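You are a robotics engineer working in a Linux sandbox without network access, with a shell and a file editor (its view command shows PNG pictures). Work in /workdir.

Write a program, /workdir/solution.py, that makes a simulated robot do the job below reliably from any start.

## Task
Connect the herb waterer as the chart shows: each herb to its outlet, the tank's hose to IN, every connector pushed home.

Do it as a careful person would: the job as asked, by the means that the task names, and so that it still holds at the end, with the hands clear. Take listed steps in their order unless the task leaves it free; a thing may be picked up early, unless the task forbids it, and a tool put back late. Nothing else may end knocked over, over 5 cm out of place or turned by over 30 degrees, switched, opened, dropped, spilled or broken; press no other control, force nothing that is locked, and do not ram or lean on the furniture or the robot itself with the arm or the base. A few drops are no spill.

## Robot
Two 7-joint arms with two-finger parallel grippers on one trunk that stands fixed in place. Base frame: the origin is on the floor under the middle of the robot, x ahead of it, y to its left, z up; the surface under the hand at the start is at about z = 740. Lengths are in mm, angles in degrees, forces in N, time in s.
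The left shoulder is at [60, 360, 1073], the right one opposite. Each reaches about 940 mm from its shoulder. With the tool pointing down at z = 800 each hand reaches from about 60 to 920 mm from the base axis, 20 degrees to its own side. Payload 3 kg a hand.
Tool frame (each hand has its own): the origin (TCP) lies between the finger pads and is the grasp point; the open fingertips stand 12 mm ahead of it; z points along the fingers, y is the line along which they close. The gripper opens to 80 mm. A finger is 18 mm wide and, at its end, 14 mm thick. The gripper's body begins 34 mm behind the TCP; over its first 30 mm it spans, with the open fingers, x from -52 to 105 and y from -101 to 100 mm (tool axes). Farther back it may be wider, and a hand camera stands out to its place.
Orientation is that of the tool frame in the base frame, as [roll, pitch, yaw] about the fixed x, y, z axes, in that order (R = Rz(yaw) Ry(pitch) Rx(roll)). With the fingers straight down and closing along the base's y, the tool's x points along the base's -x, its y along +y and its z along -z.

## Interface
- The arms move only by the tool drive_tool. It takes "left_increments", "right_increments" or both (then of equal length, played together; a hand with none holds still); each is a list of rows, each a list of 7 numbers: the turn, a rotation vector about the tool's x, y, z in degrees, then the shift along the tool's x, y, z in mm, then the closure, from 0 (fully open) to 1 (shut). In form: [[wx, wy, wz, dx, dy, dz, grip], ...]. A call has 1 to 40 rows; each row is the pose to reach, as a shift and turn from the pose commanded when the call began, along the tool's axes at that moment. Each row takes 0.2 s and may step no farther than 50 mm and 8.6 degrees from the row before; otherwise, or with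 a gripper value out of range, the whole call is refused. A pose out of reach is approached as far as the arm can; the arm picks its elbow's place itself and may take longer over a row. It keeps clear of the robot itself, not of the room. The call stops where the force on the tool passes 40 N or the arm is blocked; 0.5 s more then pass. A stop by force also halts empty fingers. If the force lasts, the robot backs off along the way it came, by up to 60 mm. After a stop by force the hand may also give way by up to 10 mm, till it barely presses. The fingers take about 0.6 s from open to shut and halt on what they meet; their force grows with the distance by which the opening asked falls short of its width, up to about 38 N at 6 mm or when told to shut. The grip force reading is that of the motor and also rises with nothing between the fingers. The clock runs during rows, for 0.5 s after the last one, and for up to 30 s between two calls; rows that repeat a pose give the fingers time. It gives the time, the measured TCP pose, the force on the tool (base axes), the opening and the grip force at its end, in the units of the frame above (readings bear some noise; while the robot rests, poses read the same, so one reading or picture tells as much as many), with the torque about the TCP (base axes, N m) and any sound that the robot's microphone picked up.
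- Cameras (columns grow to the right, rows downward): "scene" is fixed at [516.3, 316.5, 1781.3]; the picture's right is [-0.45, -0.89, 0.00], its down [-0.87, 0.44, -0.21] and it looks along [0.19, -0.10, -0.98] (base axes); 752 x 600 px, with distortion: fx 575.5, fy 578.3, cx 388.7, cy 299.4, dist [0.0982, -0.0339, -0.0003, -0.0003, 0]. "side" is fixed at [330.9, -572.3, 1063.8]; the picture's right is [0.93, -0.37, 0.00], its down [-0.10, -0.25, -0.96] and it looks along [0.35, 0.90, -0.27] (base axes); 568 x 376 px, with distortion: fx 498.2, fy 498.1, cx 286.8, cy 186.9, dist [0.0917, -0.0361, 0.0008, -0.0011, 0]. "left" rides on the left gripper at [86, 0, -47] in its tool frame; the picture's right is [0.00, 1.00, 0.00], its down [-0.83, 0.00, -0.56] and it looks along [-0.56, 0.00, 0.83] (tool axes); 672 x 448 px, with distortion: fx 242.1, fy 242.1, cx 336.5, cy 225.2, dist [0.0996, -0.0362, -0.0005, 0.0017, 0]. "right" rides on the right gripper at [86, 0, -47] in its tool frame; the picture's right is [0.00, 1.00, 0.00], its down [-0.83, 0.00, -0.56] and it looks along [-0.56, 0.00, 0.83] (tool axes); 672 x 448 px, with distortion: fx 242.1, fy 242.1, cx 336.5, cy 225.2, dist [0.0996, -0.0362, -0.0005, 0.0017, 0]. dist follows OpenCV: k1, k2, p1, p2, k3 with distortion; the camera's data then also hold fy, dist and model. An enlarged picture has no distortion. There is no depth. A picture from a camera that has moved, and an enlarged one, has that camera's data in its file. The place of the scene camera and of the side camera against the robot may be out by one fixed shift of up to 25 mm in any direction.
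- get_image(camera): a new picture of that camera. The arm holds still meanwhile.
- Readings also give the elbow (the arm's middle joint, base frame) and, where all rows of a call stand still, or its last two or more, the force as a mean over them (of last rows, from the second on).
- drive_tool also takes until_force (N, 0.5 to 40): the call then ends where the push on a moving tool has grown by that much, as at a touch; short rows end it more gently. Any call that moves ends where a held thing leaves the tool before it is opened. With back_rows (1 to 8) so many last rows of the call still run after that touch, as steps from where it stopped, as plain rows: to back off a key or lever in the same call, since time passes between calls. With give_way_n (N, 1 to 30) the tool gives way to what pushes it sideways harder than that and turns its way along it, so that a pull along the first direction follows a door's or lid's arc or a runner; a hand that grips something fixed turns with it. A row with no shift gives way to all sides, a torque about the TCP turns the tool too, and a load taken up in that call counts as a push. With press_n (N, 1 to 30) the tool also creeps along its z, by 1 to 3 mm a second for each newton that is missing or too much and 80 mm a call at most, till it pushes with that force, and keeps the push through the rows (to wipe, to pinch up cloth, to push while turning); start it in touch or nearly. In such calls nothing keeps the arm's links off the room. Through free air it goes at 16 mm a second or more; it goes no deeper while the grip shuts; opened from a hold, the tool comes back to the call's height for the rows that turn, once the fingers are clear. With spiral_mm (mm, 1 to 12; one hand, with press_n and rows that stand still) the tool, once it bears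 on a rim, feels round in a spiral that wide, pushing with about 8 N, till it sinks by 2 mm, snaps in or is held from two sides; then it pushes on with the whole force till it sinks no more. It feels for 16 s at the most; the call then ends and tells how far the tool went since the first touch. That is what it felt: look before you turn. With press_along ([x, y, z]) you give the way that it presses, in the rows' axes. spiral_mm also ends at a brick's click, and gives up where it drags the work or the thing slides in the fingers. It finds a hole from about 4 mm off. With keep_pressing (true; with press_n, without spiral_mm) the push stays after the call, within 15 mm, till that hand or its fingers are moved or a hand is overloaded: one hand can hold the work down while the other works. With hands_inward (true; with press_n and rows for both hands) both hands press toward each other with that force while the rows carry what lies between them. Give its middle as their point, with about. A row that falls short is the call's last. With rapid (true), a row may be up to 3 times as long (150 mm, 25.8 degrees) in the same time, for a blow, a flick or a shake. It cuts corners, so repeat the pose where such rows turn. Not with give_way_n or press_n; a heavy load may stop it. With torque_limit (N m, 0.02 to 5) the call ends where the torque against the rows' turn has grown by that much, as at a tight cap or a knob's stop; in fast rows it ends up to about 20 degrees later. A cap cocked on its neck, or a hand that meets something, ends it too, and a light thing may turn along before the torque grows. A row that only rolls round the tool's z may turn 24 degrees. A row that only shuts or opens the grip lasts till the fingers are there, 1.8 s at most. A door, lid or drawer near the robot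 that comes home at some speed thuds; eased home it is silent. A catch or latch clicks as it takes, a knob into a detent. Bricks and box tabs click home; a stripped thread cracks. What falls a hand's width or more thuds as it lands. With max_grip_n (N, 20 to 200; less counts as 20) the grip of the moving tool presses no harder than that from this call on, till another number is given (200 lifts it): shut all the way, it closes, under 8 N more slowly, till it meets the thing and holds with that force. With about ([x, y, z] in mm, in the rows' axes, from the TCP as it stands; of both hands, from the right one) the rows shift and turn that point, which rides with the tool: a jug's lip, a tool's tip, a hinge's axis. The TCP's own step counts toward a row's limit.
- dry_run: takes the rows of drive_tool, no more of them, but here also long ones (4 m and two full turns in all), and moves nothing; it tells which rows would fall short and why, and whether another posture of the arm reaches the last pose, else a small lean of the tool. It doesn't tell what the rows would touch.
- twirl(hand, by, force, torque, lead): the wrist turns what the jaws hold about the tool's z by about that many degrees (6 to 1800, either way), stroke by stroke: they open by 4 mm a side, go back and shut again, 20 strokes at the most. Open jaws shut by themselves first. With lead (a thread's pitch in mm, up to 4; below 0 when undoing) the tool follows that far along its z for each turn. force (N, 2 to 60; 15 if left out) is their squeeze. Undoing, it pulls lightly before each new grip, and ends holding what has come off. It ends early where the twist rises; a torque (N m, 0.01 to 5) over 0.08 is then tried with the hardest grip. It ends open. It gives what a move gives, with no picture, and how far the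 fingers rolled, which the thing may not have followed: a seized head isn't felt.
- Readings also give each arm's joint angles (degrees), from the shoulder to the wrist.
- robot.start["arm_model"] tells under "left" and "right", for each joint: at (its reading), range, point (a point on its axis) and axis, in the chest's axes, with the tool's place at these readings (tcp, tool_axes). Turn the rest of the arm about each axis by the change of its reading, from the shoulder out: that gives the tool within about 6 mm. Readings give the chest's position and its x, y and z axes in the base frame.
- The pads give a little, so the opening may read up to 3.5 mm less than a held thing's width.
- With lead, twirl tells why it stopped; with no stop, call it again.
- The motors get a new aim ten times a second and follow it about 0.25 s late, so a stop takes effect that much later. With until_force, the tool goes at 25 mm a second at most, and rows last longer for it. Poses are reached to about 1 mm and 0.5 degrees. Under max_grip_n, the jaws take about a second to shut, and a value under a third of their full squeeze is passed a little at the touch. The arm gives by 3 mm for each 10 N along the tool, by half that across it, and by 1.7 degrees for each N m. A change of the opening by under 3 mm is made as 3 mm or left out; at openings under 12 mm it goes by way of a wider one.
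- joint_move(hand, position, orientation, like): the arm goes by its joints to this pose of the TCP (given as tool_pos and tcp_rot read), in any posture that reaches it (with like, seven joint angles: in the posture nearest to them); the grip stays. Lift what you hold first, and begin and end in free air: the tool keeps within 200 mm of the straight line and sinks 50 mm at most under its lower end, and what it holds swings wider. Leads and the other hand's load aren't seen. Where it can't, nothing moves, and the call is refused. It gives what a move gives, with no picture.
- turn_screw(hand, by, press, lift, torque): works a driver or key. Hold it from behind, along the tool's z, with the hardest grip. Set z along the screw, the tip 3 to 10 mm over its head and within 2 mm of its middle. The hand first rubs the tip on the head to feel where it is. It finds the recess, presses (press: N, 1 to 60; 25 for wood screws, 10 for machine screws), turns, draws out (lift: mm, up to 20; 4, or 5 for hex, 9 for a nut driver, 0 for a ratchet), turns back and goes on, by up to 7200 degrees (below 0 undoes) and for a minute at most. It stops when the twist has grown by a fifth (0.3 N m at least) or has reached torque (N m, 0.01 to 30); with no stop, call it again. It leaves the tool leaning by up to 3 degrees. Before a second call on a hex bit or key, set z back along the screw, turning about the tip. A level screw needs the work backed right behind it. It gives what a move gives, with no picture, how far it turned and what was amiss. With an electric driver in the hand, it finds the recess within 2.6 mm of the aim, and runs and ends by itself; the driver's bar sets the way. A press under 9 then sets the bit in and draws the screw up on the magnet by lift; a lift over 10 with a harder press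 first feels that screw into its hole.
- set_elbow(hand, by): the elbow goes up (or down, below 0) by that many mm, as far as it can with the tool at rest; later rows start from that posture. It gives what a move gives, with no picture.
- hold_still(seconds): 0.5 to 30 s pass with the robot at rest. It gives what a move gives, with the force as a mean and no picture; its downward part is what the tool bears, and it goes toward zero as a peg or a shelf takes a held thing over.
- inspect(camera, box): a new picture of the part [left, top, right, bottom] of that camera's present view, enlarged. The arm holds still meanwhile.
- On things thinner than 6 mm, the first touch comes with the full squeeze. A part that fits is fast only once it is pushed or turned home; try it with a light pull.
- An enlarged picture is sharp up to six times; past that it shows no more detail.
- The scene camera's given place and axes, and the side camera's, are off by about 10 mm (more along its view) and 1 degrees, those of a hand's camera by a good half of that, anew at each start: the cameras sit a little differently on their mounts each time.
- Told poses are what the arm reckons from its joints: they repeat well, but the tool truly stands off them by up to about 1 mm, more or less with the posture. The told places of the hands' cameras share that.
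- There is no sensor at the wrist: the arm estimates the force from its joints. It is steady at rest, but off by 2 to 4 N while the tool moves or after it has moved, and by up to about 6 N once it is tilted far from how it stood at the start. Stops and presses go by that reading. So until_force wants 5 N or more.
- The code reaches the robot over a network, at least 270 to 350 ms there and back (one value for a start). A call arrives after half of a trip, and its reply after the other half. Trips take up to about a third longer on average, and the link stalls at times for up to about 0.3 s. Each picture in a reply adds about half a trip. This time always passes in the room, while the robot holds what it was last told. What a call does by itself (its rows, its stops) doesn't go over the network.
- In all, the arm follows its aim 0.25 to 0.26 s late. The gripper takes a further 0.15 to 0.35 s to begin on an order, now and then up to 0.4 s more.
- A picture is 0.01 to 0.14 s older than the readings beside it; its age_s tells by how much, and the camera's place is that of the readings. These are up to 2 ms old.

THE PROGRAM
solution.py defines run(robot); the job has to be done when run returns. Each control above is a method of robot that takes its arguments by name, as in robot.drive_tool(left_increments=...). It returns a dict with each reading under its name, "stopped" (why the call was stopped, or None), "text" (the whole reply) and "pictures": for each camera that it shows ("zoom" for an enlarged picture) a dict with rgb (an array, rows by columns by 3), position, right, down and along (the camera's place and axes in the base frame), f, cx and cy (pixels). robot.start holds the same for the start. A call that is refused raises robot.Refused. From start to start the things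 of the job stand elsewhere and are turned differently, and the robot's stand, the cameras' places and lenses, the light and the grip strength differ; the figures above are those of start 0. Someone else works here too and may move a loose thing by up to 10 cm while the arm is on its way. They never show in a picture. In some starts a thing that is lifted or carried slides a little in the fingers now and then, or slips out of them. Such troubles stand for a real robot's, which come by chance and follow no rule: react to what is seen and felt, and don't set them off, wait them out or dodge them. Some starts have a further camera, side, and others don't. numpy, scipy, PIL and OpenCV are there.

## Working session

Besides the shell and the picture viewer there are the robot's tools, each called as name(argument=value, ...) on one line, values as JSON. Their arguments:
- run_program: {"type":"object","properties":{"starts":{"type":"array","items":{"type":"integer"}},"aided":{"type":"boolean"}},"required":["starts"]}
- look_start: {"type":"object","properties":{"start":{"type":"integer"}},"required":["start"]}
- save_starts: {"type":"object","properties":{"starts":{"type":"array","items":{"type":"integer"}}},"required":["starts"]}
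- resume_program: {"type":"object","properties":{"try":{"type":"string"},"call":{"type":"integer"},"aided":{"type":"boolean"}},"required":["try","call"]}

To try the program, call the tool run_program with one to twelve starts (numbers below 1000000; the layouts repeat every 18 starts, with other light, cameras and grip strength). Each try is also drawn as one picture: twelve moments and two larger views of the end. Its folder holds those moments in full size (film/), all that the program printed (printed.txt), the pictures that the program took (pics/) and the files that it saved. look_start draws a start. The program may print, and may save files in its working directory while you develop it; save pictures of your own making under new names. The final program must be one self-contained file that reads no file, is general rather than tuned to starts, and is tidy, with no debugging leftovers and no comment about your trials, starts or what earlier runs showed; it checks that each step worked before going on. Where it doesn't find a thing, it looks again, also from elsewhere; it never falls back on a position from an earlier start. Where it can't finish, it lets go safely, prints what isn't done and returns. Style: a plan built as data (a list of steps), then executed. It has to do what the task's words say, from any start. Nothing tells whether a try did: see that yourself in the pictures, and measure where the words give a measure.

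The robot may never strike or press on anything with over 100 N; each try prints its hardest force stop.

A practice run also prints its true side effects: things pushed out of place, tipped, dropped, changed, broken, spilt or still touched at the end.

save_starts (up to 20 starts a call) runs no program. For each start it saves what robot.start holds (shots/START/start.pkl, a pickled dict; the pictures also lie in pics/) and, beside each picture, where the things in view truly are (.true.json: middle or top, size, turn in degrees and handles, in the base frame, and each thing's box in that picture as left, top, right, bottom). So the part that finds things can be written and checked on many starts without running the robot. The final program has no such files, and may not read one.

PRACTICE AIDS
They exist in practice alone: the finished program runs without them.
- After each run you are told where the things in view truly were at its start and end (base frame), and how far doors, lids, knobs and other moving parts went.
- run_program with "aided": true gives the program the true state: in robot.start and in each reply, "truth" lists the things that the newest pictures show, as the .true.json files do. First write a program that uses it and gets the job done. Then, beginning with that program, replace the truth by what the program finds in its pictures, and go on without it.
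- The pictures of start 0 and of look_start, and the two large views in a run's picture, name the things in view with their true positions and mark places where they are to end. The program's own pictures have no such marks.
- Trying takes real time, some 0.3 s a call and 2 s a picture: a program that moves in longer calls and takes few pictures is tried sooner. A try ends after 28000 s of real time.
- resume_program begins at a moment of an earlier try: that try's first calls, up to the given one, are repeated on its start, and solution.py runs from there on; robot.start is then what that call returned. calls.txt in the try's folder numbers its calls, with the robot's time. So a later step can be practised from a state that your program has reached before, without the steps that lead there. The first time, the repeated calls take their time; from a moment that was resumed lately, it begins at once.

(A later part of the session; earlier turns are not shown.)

```bash
cd /workdir && cat src/p1_base.py
```

```text
"""Connects the herb waterer as its chart shows.

The hand cameras find the sockets and are calibrated on them, and the chart is
read against the labels over the sockets. That gives the plan: one step for
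each connector. Every step surveys the table, traces the tubes, takes a
connector, pushes it home and checks that it sits.

Lengths are in mm, angles in degrees, forces in N.
"""
from dataclasses import dataclass, replace
from itertools import combinations, islice, product

import cv2
import numpy as np
from scipy import ndimage
from scipy.optimize import least_squares, linear_sum_assignment
from scipy.spatial.transform import Rotation

# The robot.
SHOULDER = {"left": np.array([60.0, 360.0, 1073.0]), "right": np.array([60.0, -360.0, 1073.0])}
SIDE = {"left": 1.0, "right": -1.0}
CAMERA_IN_TOOL = np.array([86.0, 0.0, -47.0])
FULL_OPENING = 80.0
WRIST_LENGTH, WRIST_OFFSET = 207.0, 88.0
WRIST_MIDDLE, WRIST_RANGE = -32.0, 168.0
LONGEST_STRETCH, FARTHEST_ACROSS = 710.0, 260.0
NOMINAL_TABLE = 740.0

# The equipment.
SOCKET_COUNT = 11
SOCKET_HEIGHT = 40.0
SOCKET_RADIUS = 10.0

UP = np.array([0.0, 0.0, 1.0])


class Trouble(Exception):
    """An action did not work out; the message tells what was seen or felt."""


def unit(vector):
    return vector / np.linalg.norm(vector, axis=-1, keepdims=True)


def wrap(angle):
    return (angle + 180.0) % 360.0 - 180.0


def heading(yaw, pitch=0.0):
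    """The unit vector with this bearing and this rise."""
    yaw, pitch = np.radians([yaw, pitch])
    return np.array([np.cos(yaw) * np.cos(pitch), np.sin(yaw) * np.cos(pitch), np.sin(pitch)])


def bearing(vector):
    return float(np.degrees(np.arctan2(vector[1], vector[0])))


def ring(radius, count=32):
    angles = np.linspace(0, 2 * np.pi, count, endpoint=False)
    return radius * np.column_stack([np.cos(angles), np.sin(angles)])


def disc_kernel(radius):
    size = 2 * int(round(radius)) + 1
    return cv2.getStructuringElement(cv2.MORPH_ELLIPSE, (size, size))


def sample(image, pixels):
    """The image's values at fractional (column, row) places."""
    return ndimage.map_coordinates(image, [pixels[..., 1], pixels[..., 0]], order=1, mode="nearest")


# ---------------------------------------------------------------- pictures

@dataclass
class View:
    """A picture with its camera; the rows of `axes` are its right, down and along."""
    rgb: np.ndarray
    position: np.ndarray
    axes: np.ndarray
    focal: np.ndarray
    centre: np.ndarray
    distortion: np.ndarray

    @classmethod
    def of(cls, picture):
        axes = np.array([picture["right"], picture["down"], picture["along"]], float)
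        return cls(np.asarray(picture["rgb"]), np.array(picture["position"], float),
                   Rotation.from_matrix(axes).as_matrix(),
                   np.array([picture["f"], picture.get("fy", picture["f"])], float),
                   np.array([picture["cx"], picture["cy"]], float),
                   np.array(picture.get("dist", np.zeros(5)), float))

    @property
    def size(self):
        return np.array(self.rgb.shape[1::-1])

    def remounted(self, mount):
        """The view with its camera shifted by mount[:3] and turned by mount[3:], in its own axes."""
        turn = Rotation.from_rotvec(mount[3:], degrees=True).as_matrix()
        return replace(self, position=self.position + mount[:3] @ self.axes, axes=turn.T @ self.axes)

    def project(self, points):
        """The pixels of points; those behind or far beside the camera land outside the picture."""
        local = (np.asarray(points, float) - self.position) @ self.axes.T
        x, y = np.moveaxis(local[..., :2] / np.maximum(local[..., 2:], 1.0), -1, 0)
        k1, k2, p1, p2, k3 = self.distortion
        r2 = np.minimum(x * x + y * y, 2.6)
        gain = 1 + r2 * (k1 + r2 * (k2 + r2 * k3))
        bent = np.stack([x * gain + 2 * p1 * x * y + p2 * (r2 + 2 * x * x),
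                         y * gain + 2 * p2 * x * y + p1 * (r2 + 2 * y * y)], -1)
        return np.where(local[..., 2:] > 1.0, bent * self.focal + self.centre, -1e4)

    def rays(self, pixels):
        flat = ((np.asarray(pixels, float) - self.centre) / self.focal).reshape(-1, 1, 2)
        flat = cv2.undistortPoints(flat, np.eye(3), self.distortion).reshape(-1, 2)
        rays = unit(np.column_stack([flat, np.ones(len(flat))]) @ self.axes)
        return rays.reshape(np.shape(pixels)[:-1] + (3,))

    def on_plane(self, pixels, point, normal=UP):
        rays = self.rays(pixels)
        return self.position + rays * ((point - self.position) @ normal / (rays @ normal))[..., None]

    def shows(self, points, margin=0.0):
        pixels = self.project(points)
        return np.all((pixels >= margin) & (pixels <= self.size - 1 - margin), axis=-1)

    def scale_at(self, point):
        """Pixels per mm at a point."""
        return self.focal[0] / ((point - self.position) @ self.axes[2])

    def resample(self, grid):
        """The picture's colours at a grid of points."""
        pixels = self.project(grid).astype(np.float32)
        return cv2.remap(self.rgb, pixels[..., 0], pixels[..., 1], cv2.INTER_LINEAR)


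def plane_grid(origin, right, down, width, height, step):
    """The points of an image that lies in a plane, with `origin` at its top left."""
    across, along = np.arange(0, width, step), np.arange(0, height, step)
    return origin + across[None, :, None] * right + along[:, None, None] * down


def mosaic(views, grid):
    """The colours at a grid of points, each from the last view that shows it, and where any does."""
    image = np.zeros(grid.shape, np.uint8)
    seen = np.zeros(grid.shape[:2], bool)
    for view in views:
        shown = view.shows(grid, 1.0)
        image[shown] = view.resample(grid)[shown]
        seen |= shown
    return image, seen


# -------------------------------------------------------------------- arms

@dataclass
class Pose:
    """A place of the tool. With all angles 0 the fingers point down and the camera looks along x;
    tilt swings the fingers the way that the camera looks, and roll leans the hand sideways."""
    position: np.ndarray
    yaw: float = 0.0
    tilt: float = 0.0
    roll: float = 0.0

    @property
    def angles(self):
        return np.array([self.yaw, self.tilt, self.roll])

    @property
    def axes(self):
        turn = Rotation.from_euler("ZXY", [self.yaw, self.roll, -self.tilt], degrees=True)
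        return turn.as_matrix() @ np.diag([-1.0, 1.0, -1.0])

    def shifted(self, by):
        return replace(self, position=self.position + by)

    def at_height(self, z):
        return self.shifted((z - self.position[2]) * UP)

    def toward(self, other, part):
        return Pose(self.position + part * (other.position - self.position),
                    *(self.angles + part * (other.angles - self.angles)))

    def to_base(self, points):
        return self.position + np.asarray(points) @ self.axes.T

    def to_tool(self, points):
        return (np.asarray(points) - self.position) @ self.axes


class Link:
    """The robot and its latest readings."""

    def __init__(self, robot):
        self.robot = robot
        self.readings = dict(robot.start)

    def call(self, control, **arguments):
        try:
            reply = getattr(self.robot, control)(**arguments)
        except self.robot.Refused as refusal:
            raise Trouble(f"the robot refused {control}: {refusal}") from refusal
        self.readings.update(reply)
        return reply


class Arm:
    """One arm with its gripper and its camera."""

    def __init__(self, link, name):
        self.link, self.name = link, name
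        self.side = SIDE[name]
        self.asked_opening = self.opening
        self.mount = np.zeros(6)
        self.last_yaw = 0.0
        self.first_pose, self.first_view = self.pose, View.of(link.readings["pictures"][name])

    @property
    def pose(self):
        axes = Rotation.from_euler("xyz", self.reading("tcp_rot"), degrees=True).as_matrix()
        yaw, roll, lean = Rotation.from_matrix(axes @ np.diag([-1.0, 1.0, -1.0])).as_euler("ZXY", degrees=True)
        return Pose(self.reading("tool_pos"), self.last_yaw + wrap(yaw - self.last_yaw), -lean, roll)

    @property
    def opening(self):
        return float(self.reading("opening"))

    @property
    def force(self):
        return self.reading("force")

    def reading(self, what):
        return np.array(self.link.readings[f"{self.name}_{what}"], float)

    def play(self, poses, **options):
        """Drives through poses, one a row, and tells why it stopped early, if it did."""
        for first in range(0, len(poses), 40):
            start, rows = self.pose, []
            for pose in poses[first:first + 40]:
                turn = Rotation.from_matrix(start.axes.T @ pose.axes).as_rotvec(degrees=True)
                row = [*turn, *start.to_tool(pose.position), np.clip(1 - self.asked_opening / FULL_OPENING, 0, 1)]
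                rows.append([float(value) for value in row])
            reply = self.link.call("drive_tool", **{f"{self.name}_increments": rows}, **options)
            self.last_yaw = min(poses[first:first + 40],
                                key=lambda pose: abs(wrap(pose.yaw - self.pose.yaw))).yaw
            if reply["stopped"]:
                return reply["stopped"]
        return None

    def glide(self, *waypoints, speed=200.0, **options):
        """Goes through waypoints, easing in and out, and tells why it stopped early, if it did."""
        path = [self.pose, *waypoints]
        rows_for = [max(np.linalg.norm(b.position - a.position) / (0.2 * speed),
                        np.linalg.norm(b.angles - a.angles) / 7.0, 1e-3) for a, b in zip(path, path[1:])]
        marks = np.concatenate([[0.0], np.cumsum(rows_for)])
        pace = np.ones(int(np.ceil(marks[-1])) + 1)
        pace[[0, -1]] = 0.5
        poses = []
        for mark in np.cumsum(pace) / pace.sum() * marks[-1]:
            leg = min(np.searchsorted(marks, mark) - 1, len(rows_for) - 1)
            poses.append(path[leg].toward(path[leg + 1], (mark - marks[leg]) / rows_for[leg]))
        return self.play(poses + poses[-1:], **options)

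    def move(self, *waypoints, speed=200.0, **options):
        """Glides through free air and makes sure of having arrived."""
        stopped = self.glide(*waypoints, speed=speed, **options)
        if stopped:
            raise Trouble(f"the {self.name} hand was stopped: {stopped}")
        if not self.is_at(waypoints[-1], 3.0):
            self.glide(waypoints[-1], speed=speed / 2, **options)
        if not self.is_at(waypoints[-1], 5.0):
            raise Trouble(f"the {self.name} hand does not reach {np.round(waypoints[-1].position)}")

    def swing(self, pose):
        """Goes by the joints to a pose in free air, into the plain posture with the elbow up."""
        aim, turn = self.aim_and_turn(pose)
        try:
            self.link.call("joint_move", hand=self.name, position=pose.position.tolist(),
                           orientation=Rotation.from_matrix(pose.axes).as_euler("xyz", degrees=True).tolist(),
                           like=[-self.side * aim, 10.0, 0.0, 120.0, 0.0, 45.0, turn])
            self.last_yaw = aim + self.side * turn
        except Trouble as trouble:
            note("swing", trouble)
        pose = replace(pose, yaw=aim + self.side * turn)
        if not self.is_at(pose, 5.0):
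            self.move(pose)

    def settle(self, pose, **options):
        """Moves to a pose and takes out what error is left."""
        self.move(pose, speed=80.0, **options)
        if not self.is_at(pose, 0.4):
            self.play([pose] * 3)

    def is_at(self, pose, tolerance):
        now = self.pose
        return (np.linalg.norm(now.position - pose.position) < tolerance
                and np.linalg.norm(now.angles - pose.angles) < max(tolerance, 1.0))

    def set_opening(self, opening):
        self.asked_opening = opening
        self.play([self.pose] * 3)

    def shift(self, steps, **options):
        """Shifts the tool from where it was last told to be, which under load is not where it is."""
        axes, closure = self.pose.axes, np.clip(1 - self.asked_opening / FULL_OPENING, 0, 1)
        rows = [[0.0, 0.0, 0.0, *map(float, step @ axes), float(closure)] for step in steps]
        return self.link.call("drive_tool", **{f"{self.name}_increments": rows}, **options)["stopped"]

    def aim_and_turn(self, pose):
        """The arm's bearing and the wrist's turn for a pose."""
        aim = bearing(pose.to_base([0.0, 0.0, -WRIST_LENGTH]) - SHOULDER[self.name])
        return aim, float(wrap(self.side * (pose.yaw - aim) - WRIST_MIDDLE) + WRIST_MIDDLE)

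    def posture_for(self, pose):
        """The pose with its yaw in the wrist's range, or None if this arm does not reach it."""
        wrist = pose.to_base([0.0, 0.0, -WRIST_LENGTH]) - SHOULDER[self.name]
        lengthwise = wrist @ pose.axes[:, 2]
        stretch = np.hypot(np.sqrt(wrist @ wrist - lengthwise ** 2) - WRIST_OFFSET, lengthwise)
        aim, turn = self.aim_and_turn(pose)
        if (abs(turn - WRIST_MIDDLE) > WRIST_RANGE or stretch > LONGEST_STRETCH
                or self.side * pose.position[1] < -FARTHEST_ACROSS):
            return None
        return replace(pose, yaw=aim + self.side * turn)

    def strain(self, pose):
        """How awkward a pose is for this arm: its distance, and more near the end of the wrist's turn."""
        return np.linalg.norm(pose.position - SHOULDER[self.name]) + 10 * max(self.aim_and_turn(pose)[1] - 100, 0)

    def corrected(self, picture):
        """A picture of this hand's camera, placed by the tool's reading and the calibrated mount."""
        view = View.of(picture)
        return replace(view, position=self.pose.to_base(CAMERA_IN_TOOL)).remounted(self.mount)

    def look(self):
        return self.corrected(self.link.call("get_image", camera=self.name)["pictures"][self.name])

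    def look_at(self, point, zoom):
        """An enlarged picture round a point."""
        turn = self.pose.axes @ self.first_pose.axes.T
        full = replace(self.first_view, position=self.pose.to_base(CAMERA_IN_TOOL), axes=self.first_view.axes @ turn.T)
        half = full.size / zoom / 2
        middle = np.clip(full.remounted(self.mount).project(point), half, full.size - half)
        box = [int(round(value)) for value in (*(middle - half), *(middle + half))]
        return self.corrected(self.link.call("inspect", camera=self.name, box=box)["pictures"]["zoom"])
```

```bash
cd /workdir && cat src/p2_row.py src/p3_chart.py src/p4_conn.py
```

```text
# ----------------------------------------------------------------- sockets

@dataclass
class Row:
    """The sockets, from left to right, and the line of the front. A batten behind the pots and the
    waterer keeps them from standing behind that line, but they may stand out from it."""
    sockets: np.ndarray

    def __post_init__(self):
        behind = min(((self.sockets - a) @ unit(np.cross(a - b, UP)) for a, b in combinations(self.sockets, 2)),
                     key=lambda behind: np.abs(behind).sum() + 10 * np.maximum(behind - 1.5, 0).sum())
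        in_line = self.sockets[np.abs(behind) < 2.5]
        along = np.linalg.svd((in_line - in_line.mean(axis=0))[:, :2], full_matrices=False)[2][0]
        self.left = np.append(along, 0.0) * np.sign(along[1])
        self.inward = np.cross(self.left, UP)
        self.middle = in_line.mean(axis=0) + (self.sockets.mean(axis=0) - in_line.mean(axis=0)) @ self.left * self.left
        self.yaw = bearing(self.inward)
        self.table = float(np.median(self.sockets[:, 2])) - SOCKET_HEIGHT

    def point(self, out, along, height):
        """The point so far out from the front, left of the row's middle and over the table."""
        foot = np.append(self.middle[:2], self.table)
        return foot - out * self.inward + along * self.left + height * UP

    def measure(self, points):
        """The inverse of `point`."""
        return (np.asarray(points) - self.point(0, 0, 0)) @ np.array([-self.inward, self.left, UP]).T

    def front_at(self, along):
        """How far out the front really stands here: the boxes need not be quite in line."""
        outs, alongs, _ = self.measure(self.sockets[::-1]).T
        return np.interp(along, alongs, outs)


def spot_sockets(view, table):
    """Rough places of the dark discs that stand upright at the sockets' height."""
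    value = cv2.GaussianBlur(view.rgb.max(axis=2), (0, 0), 0.7)
    surround = cv2.morphologyEx(value, cv2.MORPH_CLOSE, disc_kernel(view.focal[0] / 25))
    contours, _ = cv2.findContours((value < 0.55 * surround).astype(np.uint8), cv2.RETR_LIST, cv2.CHAIN_APPROX_NONE)
    level = (table + SOCKET_HEIGHT) * UP
    found = []
    for contour in contours:
        pixels = contour[:, 0].astype(float)
        if len(pixels) < 16 or view.rays(pixels)[:, 2].max() > -0.2:
            continue
        middle, (short, long), _ = cv2.fitEllipse(contour)
        if not abs(cv2.contourArea(contour) / max(np.pi * short * long / 4, 1.0) - 1) < 0.08:
            continue
        place = view.on_plane(np.array(middle), level)
        rim = view.on_plane(pixels, place, heading(0.0))
        radii = np.linalg.norm(rim - place, axis=1)
        if 7.5 < radii.mean() < 11.5 and radii.std() < 1.8:
            found.append(place)
    return found


def socket_chain(points):
    """Of these points those along the best-filled line across the robot's front, merged, left to right."""
    merged = []
    for point in points:
        if all(np.linalg.norm(point - other) > 20 for other in merged):
            merged.append(point)
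    merged, most, chain = np.array(merged).reshape(-1, 3), 0, np.zeros((0, 3))
    for a, b in product(merged, merged):
        if b[1] - a[1] > max(100.0, 1.5 * abs(b[0] - a[0])):
            aside = np.abs((merged - a) @ np.cross(unit(b - a), UP))
            if np.sum(aside < 6) > most:
                most, chain = np.sum(aside < 6), merged[aside < 110]
    chain = chain[np.argsort(-chain[:, 1])]
    return max(np.split(chain, np.flatnonzero(np.diff(chain[:, 1]) < -220) + 1), key=len)


def match_box(sockets, free, discs):
    """The places of a box's sockets that bring its free ones onto the discs seen, by the least move."""
    def cost(places):
        misses = np.linalg.norm(places[free, None] - discs, axis=2).min(axis=1, initial=10.0)
        return misses.sum() + 0.15 * np.linalg.norm(places - sockets, axis=1).mean()

    turns = [Rotation.from_euler("z", turn, degrees=True) for turn in np.arange(-20, 20.1, 0.5)]
    return min([sockets, *(turn.apply(sockets - sockets[index]) + disc
                           for index, disc, turn in product(free, discs, turns))], key=cost)


def measure_socket(view, row, guess, search=14.0, least_rim=0.85):
    """The middle of the socket near `guess`, on the plane of the front, or None if it is not in plain sight."""
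    if not view.shows(guess, 8.0) or unit(guess - view.position) @ row.inward < 0.4:
        return None
    reach, step = SOCKET_RADIUS + 4.0, 0.5
    half = reach + search
    grid = plane_grid(guess + half * (row.left + UP), -row.left, -UP, 2 * half + step, 2 * half + step, step)
    patch = view.resample(grid).max(axis=2).astype(np.float32)
    offsets = np.arange(-reach, reach + step / 2, step)
    template = (np.hypot(*np.meshgrid(offsets, offsets)) > SOCKET_RADIUS).astype(np.float32)
    _, match, _, (column, line) = cv2.minMaxLoc(cv2.matchTemplate(patch, template, cv2.TM_CCOEFF_NORMED))
    if match < 0.55:
        return None
    middle = grid[line + len(offsets) // 2, column + len(offsets) // 2]
    value = view.rgb.max(axis=2).astype(np.float32)
    spokes = ring(1.0, 48)
    radii = np.arange(6.5, 13.45, 0.1)
    for _ in range(2):
        points = middle + radii[None, :, None] * (spokes @ [row.left, UP])[:, None]
        profiles = sample(value, view.project(points))
        inner, outer = profiles[:, :12].mean(axis=1), profiles[:, -12:].mean(axis=1)
        rise = np.maximum(outer - inner, 1.0)
        edges = radii[-1] + 0.05 - 0.1 * np.clip((profiles - inner[:, None]) / rise[:, None], 0, 1).sum(axis=1)
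        good = (rise > 0.6 * np.percentile(rise, 70)) & view.shows(points[:, -1])
        terms = np.column_stack([np.ones(len(spokes)), spokes])
        for limit in (1.0, 0.6):
            if good.mean() < least_rim:
                return None
            circle = np.linalg.lstsq(terms[good], edges[good], rcond=None)[0]
            good &= np.abs(terms @ circle - edges) < limit
        middle = middle + circle[1:] @ [row.left, UP]
    return middle if good.mean() >= least_rim and abs(circle[0] - SOCKET_RADIUS) < 1.5 else None


def adjust_bundle(row, views):
    """Fits the sockets' places and the cameras' mounts to the views, a list for each hand."""
    hands = list(views)
    mounts, sockets = np.zeros((len(hands), 6)), row.sockets
    for _ in range(3):
        row, sightings = Row(sockets), []
        for hand, mount in enumerate(mounts):
            for view in views[hands[hand]]:
                mounted = view.remounted(mount)
                found = [(index, measure_socket(mounted, row, socket)) for index, socket in enumerate(sockets)]
                found = [(index, place) for index, place in found if place is not None]
                if found:
                    indices, places = zip(*found)
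                    sightings.append((hand, view, list(indices), unit(np.array(places) - mounted.position) @ mounted.axes.T))

        def errors(values, start=sockets, sightings=sightings):
            trial_mounts, trial = values[:mounts.size].reshape(-1, 6), values[mounts.size:].reshape(-1, 3)
            misses = [0.01 * (trial - start).ravel(), (trial_mounts * [0.02, 0.02, 0.02, 0.2, 0.2, 0.2]).ravel()]
            for hand, view, indices, rays in sightings:
                mounted = view.remounted(trial_mounts[hand])
                misses.append(np.cross((trial[indices] - mounted.position) @ mounted.axes.T, rays).ravel())
            return np.concatenate(misses)

        fit = least_squares(errors, np.concatenate([mounts.ravel(), sockets.ravel()]), loss="soft_l1", f_scale=0.5)
        mounts, sockets = fit.x[:mounts.size].reshape(-1, 6), fit.x[mounts.size:].reshape(-1, 3)
    counts = np.bincount([index for sighting in sightings for index in sighting[2]], minlength=len(sockets))
    fewest_views = min(sum(sighting[0] == hand for sighting in sightings) for hand in range(len(hands)))
    if counts.min() < 2 or fewest_views < 5 or np.sqrt(np.mean(fit.fun ** 2)) > 1.0:
        raise Trouble("the views of the sockets do not agree")
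    return Row(sockets), dict(zip(hands, mounts))


def follow_box(row, box, free, views):
    """The places of a box's sockets, after it may have slid a little, from views of the free ones."""
    sockets = row.sockets[box]
    rays = []
    for view, index in product(views, free):
        place = measure_socket(view, row, row.sockets[index], least_rim=0.65)
        if place is not None:
            rays.append((box.index(index), view.position, unit(place - view.position)))
    if not rays:
        raise Trouble("the socket is not in sight")
    middle = sockets.mean(axis=0)

    def moved(change):
        return Rotation.from_euler("z", change[3], degrees=True).apply(sockets - middle) + middle + change[:3]

    def misses(change):
        return np.concatenate([np.cross(moved(change)[index] - eye, ray) for index, eye, ray in rays]
                              + [change * [0.05, 0.02, 0.05, 0.1]])

    return moved(least_squares(misses, np.zeros(4), loss="soft_l1", f_scale=0.5).x)


# ------------------------------------------------------------------- chart

def tint(rgb, colour):
    """How green or blue each pixel is: above 0 on a thing of that colour."""
    red, green, blue = np.moveaxis(rgb.astype(np.float32), -1, 0)
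    if colour == "green":
        return (green - np.maximum(red, blue)) / (green + 40) - 0.06
    return (blue - np.maximum(red, 0.9 * green)) / (blue + 40) - 0.2


def words_in(strip, focus):
    """The words in a strip that holds one line of print, left to right, each as its middle column and
    its shape. The slice `focus` tells columns where print is sure to be."""
    grey = cv2.GaussianBlur(strip[..., 1].astype(np.float32), (0, 0), 0.8)
    ink = np.abs(grey - np.median(grey[:, focus]))
    level = 0.5 * np.percentile(ink[len(ink) // 4:-len(ink) // 4, focus], 97)
    _, parts, boxes, _ = cv2.connectedComponentsWithStats((ink > level).astype(np.uint8))
    letters = [part for part, (_, top, _, height, _) in enumerate(boxes)
               if top > 0 and top + height < len(ink) and height > 0.2 * len(ink)]
    if not letters:
        raise Trouble("a line of print is not legible")
    inked = np.isin(parts, letters)
    columns = np.flatnonzero(inked.any(axis=0))
    words = []
    for word in np.split(columns, np.flatnonzero(np.diff(columns) > 0.36 * np.median(boxes[letters, 3])) + 1):
        lines = np.flatnonzero(inked[:, word].any(axis=1))
        shape = np.minimum(ink, 2 * level)[lines[0]:lines[-1] + 1, word[0]:word[-1] + 1]
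        shape = cv2.GaussianBlur(cv2.resize(shape, (72, 24), interpolation=cv2.INTER_AREA), (0, 0), 1.3).ravel()
        words.append((word.mean(), unit(shape - shape.mean())))
    return words


def word_near(strip, column):
    words = words_in(strip, slice(max(column - 40, 0), column + 40))
    return min(words, key=lambda word: abs(word[0] - column))[1]


def read_label(views, socket, left):
    """The shape of the word over a socket whose box's front runs this way."""
    grid = plane_grid(socket + 50 * left + 38 * UP, -left, -UP, 100, 29, 0.4)
    view = max(views, key=lambda view: view.shows(grid[::8, ::8]).mean())
    return word_near(view.resample(grid), grid.shape[1] // 2)


def chart_symbols(rgb):
    """The ends of the chart's tube symbols, two green blocks joined by a black line, top to bottom."""
    _, _, boxes, middles = cv2.connectedComponentsWithStats((tint(rgb, "green") > 0.1).astype(np.uint8))
    blocks = [(middle, width) for (_, _, width, height, area), middle in zip(boxes[1:], middles[1:])
              if area > max(20, 0.7 * width * height)]
    value = rgb.max(axis=2)
    pairs = []
    for left, width in blocks:
        for right, _ in blocks:
            if 3 * width < right[0] - left[0] < 7 * width and abs(right[1] - left[1]) < 0.3 * width:
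                across = np.linspace(left, right, 9)[2:-2, None] + np.outer(np.linspace(-0.4, 0.4, 15), [0, width])
                profile = sample(value, across)
                if np.all(profile.min(axis=1) < 0.7 * profile.max(axis=1)):
                    pairs.append([left, right])
    return np.array(sorted(pairs, key=lambda pair: pair[0][1]))


def chart_words(view):
    """The shapes of the words that the chart joins: (herb, outlet) for each tube, and the hose's inlet."""
    rgb = cv2.rotate(view.rgb, cv2.ROTATE_180)
    symbols = chart_symbols(rgb)
    if 2 * len(symbols) + 1 != SOCKET_COUNT:
        raise Trouble("the chart is not in plain sight")
    pitch, left, right = 72, 340, 512
    ideal = np.array([[(column, pitch * (line + 1.5)) for column in (left, right)] for line in range(len(symbols))])
    warp, _ = cv2.findHomography(symbols.reshape(-1, 2), ideal.reshape(-1, 2))
    sheet = cv2.warpPerspective(rgb, warp, (right + 320, pitch * (len(symbols) + 3)), borderMode=cv2.BORDER_REPLICATE)
    blue = (tint(sheet[:, right - 12:right + 12], "blue") > 0).mean(axis=1) > 0.7
    if not blue.any():
        raise Trouble("the chart's line for the hose is not in plain sight")

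    def strip(middle):
        return sheet[max(int(middle) - pitch // 2, 0):int(middle) + pitch // 2]

    tubes = [(word_near(strip(middle)[:, :left - 30], left - 190),
              words_in(strip(middle)[:, right + 30:], slice(20, 180))[-1][1]) for middle in ideal[:, 0, 1]]
    return tubes, word_near(strip(np.median(np.flatnonzero(blue)))[:, right + 30:], 50)


def read_chart(chart_view, label_views, row):
    """The sockets that the chart joins: (pot, outlet) for each tube, and the hose's inlet."""
    tubes, inlet = chart_words(chart_view)
    words = np.array([word for pair in tubes for word in pair] + [inlet])
    runs = unit(-np.diff(row.sockets, axis=0) * [1, 1, 0])
    likeness = np.array([np.max([words @ read_label(label_views, socket, left) for left in runs[max(k - 1, 0):k + 1]], axis=0)
                         for k, socket in enumerate(row.sockets)]).T
    _, sockets = linear_sum_assignment(likeness, maximize=True)
    if np.sum((sockets != likeness.argmax(axis=1)) | (likeness.max(axis=1) < 0.55)) > 1:
        raise Trouble("the chart's words do not match the labels")
    return [tuple(pair) for pair in sockets[:-1].reshape(-1, 2).tolist()], int(sockets[-1])


# -------------------------------------------------------------- connectors

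# A connector's outline as (place along its axis, half its width): an eight-sided body and a boot.
BODY = [(-13.8, 6.3), (-12.5, 7.5), (12.3, 7.5), (14.0, 6.7)]
BOOT = [(-22.0, 3.7), (-13.8, 4.5)]
FRONT, TAIL, PIN_LENGTH, HALF_WIDTH = 14.0, -22.0, 8.0, 7.5
TUBE_RADIUS = 3.0


@dataclass(eq=False)
class Connector:
    """The pose of a connector: the middle of its body and the way its pin points."""
    colour: str
    position: np.ndarray
    yaw: float
    pitch: float = 0.0
    roll: float = 0.0

    @property
    def axis(self):
        return heading(self.yaw, self.pitch)

    def point(self, along):
        return self.position + along * self.axis

    def hulls(self):
        """The corners of the body and those of the boot."""
        turn = Rotation.from_euler("ZYX", [self.yaw, -self.pitch, self.roll + 22.5], degrees=True).as_matrix()
        octagon = ring(1 / np.cos(np.pi / 8), 8)
        return [self.position + np.vstack([np.column_stack([np.full(8, along), half * octagon])
                                           for along, half in part]) @ turn.T for part in (BODY, BOOT)]


def outlines(connector, view):
    """The convex outlines of body and boot in a picture, as corners and outward normals."""
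    result = []
    for hull in connector.hulls():
        pixels = view.project(hull)
        corners = pixels[cv2.convexHull(pixels.astype(np.float32), returnPoints=False)[:, 0]]
        sides = np.roll(corners, -1, axis=0) - corners
        result.append((corners, sides[:, ::-1] * [1, -1] / np.maximum(np.linalg.norm(sides, axis=1), 1e-9)[:, None]))
    return result


def outside_by(shapes, pixels):
    """How far pixels lie outside the outlines; below 0 inside."""
    return np.min([(pixels @ normals.T - (corners * normals).sum(axis=1)).max(axis=1)
                   for corners, normals in shapes], axis=0)


def find_edges(connector, view, tints, reach):
    """Where the colour really ends near the connector's outline, which of these places border on
    something dark that may hide it, and how many places were tried."""
    scale, shapes = view.scale_at(connector.position), outlines(connector, view)
    points, normals = [], []
    for corners, outward in shapes:
        for start, end, normal in zip(corners, np.roll(corners, -1, axis=0), outward):
            count = int(np.linalg.norm(end - start) / scale + 0.5)
            points += [start + (end - start) * (k + 0.5) / count for k in range(count)]
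            normals += [normal] * count
    points, normals = np.array(points), np.array(normals)
    free = outside_by(shapes, points) > -0.1 * scale
    points, normals = points[free], normals[free]
    offsets = np.linspace(-reach, reach, 41) * scale
    profiles = sample(tints, points[:, None] + offsets[None, :, None] * normals[:, None])
    ends = (profiles[:, :-1] > 0) & (profiles[:, 1:] <= 0)
    nearest = np.where(ends, np.abs(offsets[:-1]), np.inf).argmin(axis=1)
    each = np.arange(len(points))
    before, after = profiles[each, nearest], profiles[each, nearest + 1]
    shift = offsets[nearest] + (offsets[1] - offsets[0]) * before / np.maximum(before - after, 1e-6)
    edges = points + shift[:, None] * normals
    kept = ends.any(axis=1) & np.all((edges > 2) & (edges < view.size - 3), axis=1)
    if connector.colour == "blue":
        hose = view.project([connector.point(TAIL - back) for back in range(0, 12)])
        kept &= np.linalg.norm(edges[:, None] - hose, axis=2).min(axis=1) > (TUBE_RADIUS + 2.5) * scale
    value = view.rgb.max(axis=2)
    beyond = sample(value, edges + normals * max(scale, 2.5))
    within = np.median(sample(value, edges - normals * 1.5 * scale))
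    return edges[kept], (beyond < 0.45 * within)[kept], len(points)


def fit_connector(guess, views, slack, reach=4.0):
    """The connector's pose that fits its outline in the views, and the part of the outline that
    agrees. `slack` tells how far it may be from the guess: along and across its axis, in height,
    and in yaw, pitch and roll."""
    ahead = heading(guess.yaw)
    frame = np.array([ahead, np.cross(UP, ahead), UP])

    def moved(change):
        return Connector(guess.colour, guess.position + change[:3] @ frame,
                         *(np.array([guess.yaw, guess.pitch, guess.roll]) + change[3:]))

    views = [view for view in views if view.shows(guess.position)]
    if not views:
        return guess, 0.0
    tints = [tint(cv2.GaussianBlur(view.rgb, (0, 0), 0.7), guess.colour) for view in views]
    change, agreeing = np.zeros(6), 0.0
    for width in (reach, reach, 2.0, 1.5):
        found = [find_edges(moved(change), view, image, width) for view, image in zip(views, tints)]

        def misses(trial, found=found):
            parts = []
            for view, (edges, hidden, _) in zip(views, found):
                miss = outside_by(outlines(moved(trial), view), edges) / view.scale_at(guess.position)
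                parts.append(np.where(hidden & (miss < 0), 0.15 * miss, miss))
            return np.concatenate(parts)

        change = least_squares(lambda trial: np.concatenate([misses(trial), 0.5 * trial / slack]), change,
                               loss="soft_l1", f_scale=0.3, x_scale=[1, 1, 1, 4, 4, 8], max_nfev=12).x
        agreeing = np.sum(np.abs(misses(change)) < 0.8) / sum(tried for *_, tried in found)
    return moved(change), float(agreeing)


def gap_at_socket(view, home):
    """How far a connector stands off its socket, seen from above, and where that socket is; None if it
    is not in the socket. The gap shows as a wider band of the socket's dark disc over its front edge."""
    socket, beside = home.point(FRONT), heading(home.yaw + 90)
    heights, asides = np.arange(40.0, -40.0, -0.1), np.arange(-20.0, 20.0, 0.25)
    patch = view.resample(socket + heights[:, None, None] * UP + asides[:, None] * beside)
    _, parts = cv2.connectedComponents((tint(cv2.blur(patch, (5, 11)), home.colour) > 0.03).astype(np.uint8))
    sizes = np.bincount(parts[250:650, 50:110].ravel(), minlength=2)[1:]
    if sizes.max() < 2000:
        return None
    body = parts == sizes.argmax() + 1
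    top = np.flatnonzero(body.sum(axis=1) > 16)[0]
    middle = int(np.clip(np.nonzero(body[top:top + 70])[1].mean(), 8, len(asides) - 9))
    arc = ring(1.0, 36)[20:35] / [0.25, 0.1]
    centres = np.stack(np.meshgrid(middle + np.arange(-12, 13, 2), top + np.arange(-40, 110, 2)), -1).reshape(-1, 1, 2)
    inner, outer = (sample(cv2.blur(patch.max(axis=2), (3, 7)).astype(np.float32), centres + radius * arc).mean(axis=1)
                    for radius in (SOCKET_RADIUS - 1, SOCKET_RADIUS + 1))
    disc = (outer - inner).argmax()
    if inner[disc] > 0.55 * outer[disc]:
        return None
    slopes = ndimage.gaussian_filter1d(patch[:, middle - 8:middle + 9].mean(axis=1), 4, axis=0, order=1)
    first = max(centres[disc, 0, 1] - int(10 * SOCKET_RADIUS) - 12, 0)
    rim = first + slopes[first:first + 25].sum(axis=1).argmin()
    first = max(rim + 15, top - 15)
    front = first + (slopes[:, 1 if home.colour == "green" else 2] - slopes[:, 0])[first:first + 100].argmax()
    sight = socket + heights[rim] * UP + asides[middle] * beside - view.position
    place = view.position + sight * (socket[2] + SOCKET_RADIUS - view.position[2]) / sight[2] - SOCKET_RADIUS * UP
    sight = place - view.position
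    band = (heights[rim] - heights[front]) * (sight @ home.axis) / ((socket - view.position) @ home.axis)
    return (band - SOCKET_RADIUS + BODY[-1][1] + 0.1) * (sight @ home.axis) / -sight[2], place
```

```bash
cd /workdir && cat src/dev_tail.py dev.py sv.py tj.py ed.py exh.py
```

```text
# ---- development only
import pickle, time, traceback, sys
np.set_printoptions(precision=1, suppress=True, linewidth=220)
LOG, NOTES, EVENTS, W = [], {}, [], [None]
_corrected = Arm.corrected
def _logged(self, picture):
    view = _corrected(self, picture)
    f = sys._getframe(2)
    while f.f_code.co_name.startswith('<'): f = f.f_back
    w = W[0]
    LOG.append(dict(hand=self.name, tag=f.f_code.co_name, view={k: v for k, v in vars(view).items() if k != 'rgb'},
                    pose=vars(self.pose), opening=self.opening, clock=self.link.readings.get('clock'), truth=self.link.readings.get('truth'),
                    calls=CALLS[0], sockets=None if w.row is None else w.row.sockets.copy(), plugged={k: c.colour for k, c in w.plugged.items()}))
    return view
Arm.corrected = _logged
CALLS = [0]
LIMIT = 2200
_call = Link.call
def _counted(self, control, **a):
    CALLS[0] += 1
    if W[0].arms[0].link.readings['clock'] > LIMIT: raise SystemError('time limit')
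    r = _call(self, control, **a)
    if control not in ('inspect', 'get_image'):
        h = 'right' if 'right_increments' in a or a.get('hand') == 'right' else 'left'
        extra = [l for l in r['text'].split('\n') if not l.startswith(('left_', 'right_', 'chest', 'clock', 'truth'))]
        f = sys._getframe(1); names = []
        while f and len(names) < 5: names.append(f.f_code.co_name); f = f.f_back
        TRACE.append(f"{CALLS[0]} t{r.get('clock')} {'<'.join(names)} {h} {r.get(h+'_tool_pos')} {r.get(h+'_tcp_rot')} F{r.get(h+'_force')} o{r.get(h+'_opening')} J{r.get(h+'_joint angles')} E{r.get(h+'_elbow')} {r.get('stopped')} {' '.join(extra)[:400]}")
    return r
TRACE = []
Link.call = _counted
def _fmt(x):
    if isinstance(x, Arm):
        return f"{x.name} {W[0].row.measure(x.pose.position)} {x.pose.angles} F{x.force} o{x.opening}"
    if isinstance(x, dict): return ' '.join(_fmt(v) for v in x.values())
    if isinstance(x, float): return f"{x:.2f}"
    return str(x)
def note(*a):
    line = f"[{CALLS[0]} p{len(LOG)} t{W[0].arms[0].link.readings['clock']:.0f}] " + ' '.join(_fmt(x) for x in a)
    EVENTS.append(line)
_print = print
def print(*a):
    note('PRINT', *a); _print(*a)
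_init = Worker.__init__
RESUME = None
def _winit(self, robot):
    W[0] = self
    if not RESUME:
        _init(self, robot)
        NOTES['first'] = {a.name: (vars(a.first_pose), vars(a.first_view)) for a in self.arms}
        return
    old = pickle.load(open(f'/workdir/runs/{RESUME[0]}/log.pkl', 'rb')); n = old['notes']
    s0 = pickle.load(open('/workdir/shots/0/start.pkl', 'rb'))
    robot.start['pictures'] = s0['pictures']
    _init(self, robot)
    for a in self.arms:
        a.mount = n['mounts'][a.name]
        if 'first' in n: a.first_pose, a.first_view = Pose(**n['first'][a.name][0]), View(**n['first'][a.name][1])
        else: a.first_pose = Pose(np.zeros(3))
        if a.opening < 17: a.asked_opening = 0.0
    NOTES['first'] = {a.name: (vars(a.first_pose), vars(a.first_view)) for a in self.arms}
    self.row, self.boxes = Row(n['sockets'].copy()), [[0, 1, 2], [3, 4, 5, 6, 7, 8], [9, 10]]
    last = [e for e in old['log'] if e['calls'] <= RESUME[1]][-1]
    self.active = self.arms[last['hand'] == 'right']
    if 'sockets' in last: self.row.sockets[:] = last['sockets']
    self.plugged = {k: self.home_of(k, c) for k, c in last['plugged'].items()}
    self.find_sockets = lambda: None
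    self.read_chart = lambda: ([(0, 5), (1, 7), (2, 3), (9, 6), (10, 4)], 8)
    CALLS[0] = RESUME[1]
Worker.__init__ = _winit
_run = run
EXPERIMENT = None
def run(robot):
    try:
        (EXPERIMENT or _run)(robot)
    except Exception:
        print(traceback.format_exc())
    finally:
        w = W[0]
        if w.row is not None: NOTES.update(sockets=next((e['sockets'] for e in LOG if e['sockets'] is not None), w.row.sockets), mounts={a.name: a.mount for a in w.arms})
        pickle.dump(dict(log=LOG, notes=NOTES), open('log.pkl', 'wb'))
        open('trace.txt', 'w').write('\n'.join(TRACE) + '\n')
        open('events.txt', 'w').write('\n'.join(EVENTS) + '\n')
import pickle,glob,re,sys,os,time
from mont import mont,save
_parts=sorted(glob.glob('src/p*.py'))
for _p in _parts: exec(compile(open(_p).read(),_p,'exec'),globals())
np.set_printoptions(precision=1,suppress=True,linewidth=220)
class Run:
    def __init__(s,d):
        s.d=d if '/' in d else 'runs/'+d
        L=pickle.load(open(s.d+'/log.pkl','rb')); s.log=L['log']; s.notes=L['notes']
        s.files=[f for f in sorted(glob.glob(s.d+'/pics/*.png'),key=lambda f:int(os.path.basename(f).split('_')[0])) if not os.path.basename(f).startswith('000_') and re.search('_(left|right|zoom).png',f)]
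        if len(s.files)!=len(s.log): s.files=s.files[len(s.files)-len(s.log):]
    def view(s,i):
        k={a:b for a,b in s.log[i]['view'].items() if a!='n'}
        return View(cv2.imread(s.files[i])[...,::-1].copy(),**k)
    def idx(s,tag): return [i for i,e in enumerate(s.log) if e['tag']==tag]
    def views(s,tag): return [s.view(i) for i in s.idx(tag)]
    def pose(s,i): return Pose(**s.log[i]['pose'])
def draw_survey(S,scale=1.4,extra=None):
    im=cv2.resize(S.rgb,None,fx=scale,fy=scale,interpolation=cv2.INTER_CUBIC)
    P=lambda p:tuple(np.round((S.pixels(p)+.5)*scale-.5).astype(int).tolist())
    for k,c in enumerate(S.connectors):
        cv2.arrowedLine(im,P(c.point(0)),P(c.point(30)),(255,0,255),1,tipLength=.2); cv2.putText(im,str(k),P(c.point(42)),0,.5,(255,255,0),1)
    return im
def note(*a): pass
def draw_fit(c,v,size=70,px=400,extra=()):
    s=v.scale_at(c.position); m=v.project(c.position); k=px/(size*s)
    M=np.array([[-k,0,px/2+k*m[0]],[0,-k,px/2+k*m[1]]])
    im=cv2.warpAffine(v.rgb,M,(px,px),flags=cv2.INTER_CUBIC)
    for cc,col in [(c,(255,0,255))]+[(e,(255,255,0)) for e in extra]:
        for corners,_ in outlines(cc,v):
            cv2.polylines(im,[np.round(16*(corners@M[:,:2].T+M[:,2])).astype(np.int32)],True,col,1,cv2.LINE_AA,4)
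    return im
def groups(r,tag):
    I=r.idx(tag); G=[]
    for i in I:
        if G and G[-1][-1]==i-1 and not (tag=='overlook' and len(G[-1])==5): G[-1].append(i)
        else: G.append([i])
    return G
BOXES=[[0,1,2],[3,4,5,6,7,8],[9,10]]
PAIRS=[(0,5),(1,7),(2,3),(9,6),(10,4)]
def state(r,k):
    """survey k of a run: views,row,plugged"""
    G=groups(r,'overlook')[k]; views=[r.view(i) for i in G]
    e=r.log[min(G[-1]+1,len(r.log)-1)]; e0=r.log[G[0]]
    row=Row(e['sockets'].copy()) if e['tag']!='overlook' else Row(e0['sockets'].copy())
    pl={}
    for s,c in e0['plugged'].items():
        yaw=Row(row.sockets[next(b for b in BOXES if s in b)]).yaw
        pl[s]=Connector(c,row.sockets[s]-FRONT*heading(yaw),yaw)
    return views,row,pl
def open_ends(S,pl):
    return [pl[a] for p in PAIRS for a,b in (p,p[::-1]) if a in pl and b not in pl]+[c for c in S.connectors if c.colour=='green']
from dev import *
# usage: sv.py run step indices...
r=Run(sys.argv[1]);row=Row(r.notes['sockets']);I=r.idx('overlook');ims=[]
g=plane_grid(row.point(-40,540,3),-row.left,-row.inward,1100,370,float(sys.argv[2]))
for k in (map(int,sys.argv[3:]) if sys.argv[3:] else range(len(I)//5)):
    im=mosaic([r.view(i) for i in I[5*k:5*k+5]],g)[0];cv2.putText(im,str(k),(5,im.shape[0]-8),0,.7,(255,255,0),2);ims.append(im)
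save('tmp/a.png',mont(ims,1 if float(sys.argv[2])<1 else 2))
import sys,re
# tj.py run first last : short trace
run=sys.argv[1]; R=[tuple(map(int,a.split('-'))) for a in sys.argv[2:]]
for l in open(f'runs/{run}/trace.txt'):
    m=re.match(r'(\d+) t(\S+) (\S+) (left|right) (\[.*?\]) (\[.*?\]) F(\[.*?\]) o(\S+) J(\[.*?\]) E(\[.*?\]) (.*)',l)
    if not m: continue
    n=int(m[1])
    if any(a<=n<=b for a,b in R):
        f=lambda s:' '.join(f'{x:4.0f}' for x in eval(s))
        names=[x for x in m[3].split('<') if x not in('play','glide')]
        rest=m[11]; t=''
        if not rest.startswith('None'): t='STOP '+rest[:45]
        if 'out of reach' in rest: t+=' OOR '+re.search(r'\(row.*?degrees',rest)[0][:80] if re.search(r'\(row.*?degrees',rest) else ' OOR'
        if 'heard' in rest: t+=' '+rest[rest.index('heard'):][:20]
        print(n,m[2],'<'.join(names[:2])[:18].ljust(18),m[4][0],f(m[5]),'|',f(m[6]),'|',f(m[7]),'| o',m[8],'| J',f(m[9]),t)
def edit(p, *pairs):
    s=open(p).read()
    for a,b in pairs:
        if isinstance(a,tuple):
            i=s.index(a[0]); j=s.index(a[1],i) if a[1] else len(s); s=s[:i]+b+s[j:]
        else:
            assert s.count(a)==1,(p,a,s.count(a)); s=s.replace(a,b)
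    open(p,'w').write(s)
def tr(w,k):
    T=[t for t in w.arms[0].link.readings['truth'] if t['name']=='green connector']
    t=min(T,key=lambda t:np.linalg.norm(np.array(t['centre'])-w.row.sockets[k])); return t['centre'],t['tilt']
def st(a,pose,tag=''):
    note(tag,a.pose.position-pose.position,np.round(a.pose.angles-pose.angles,1),'F',a.force,'M',np.round(a.reading('moment')*100),a.opening)
```

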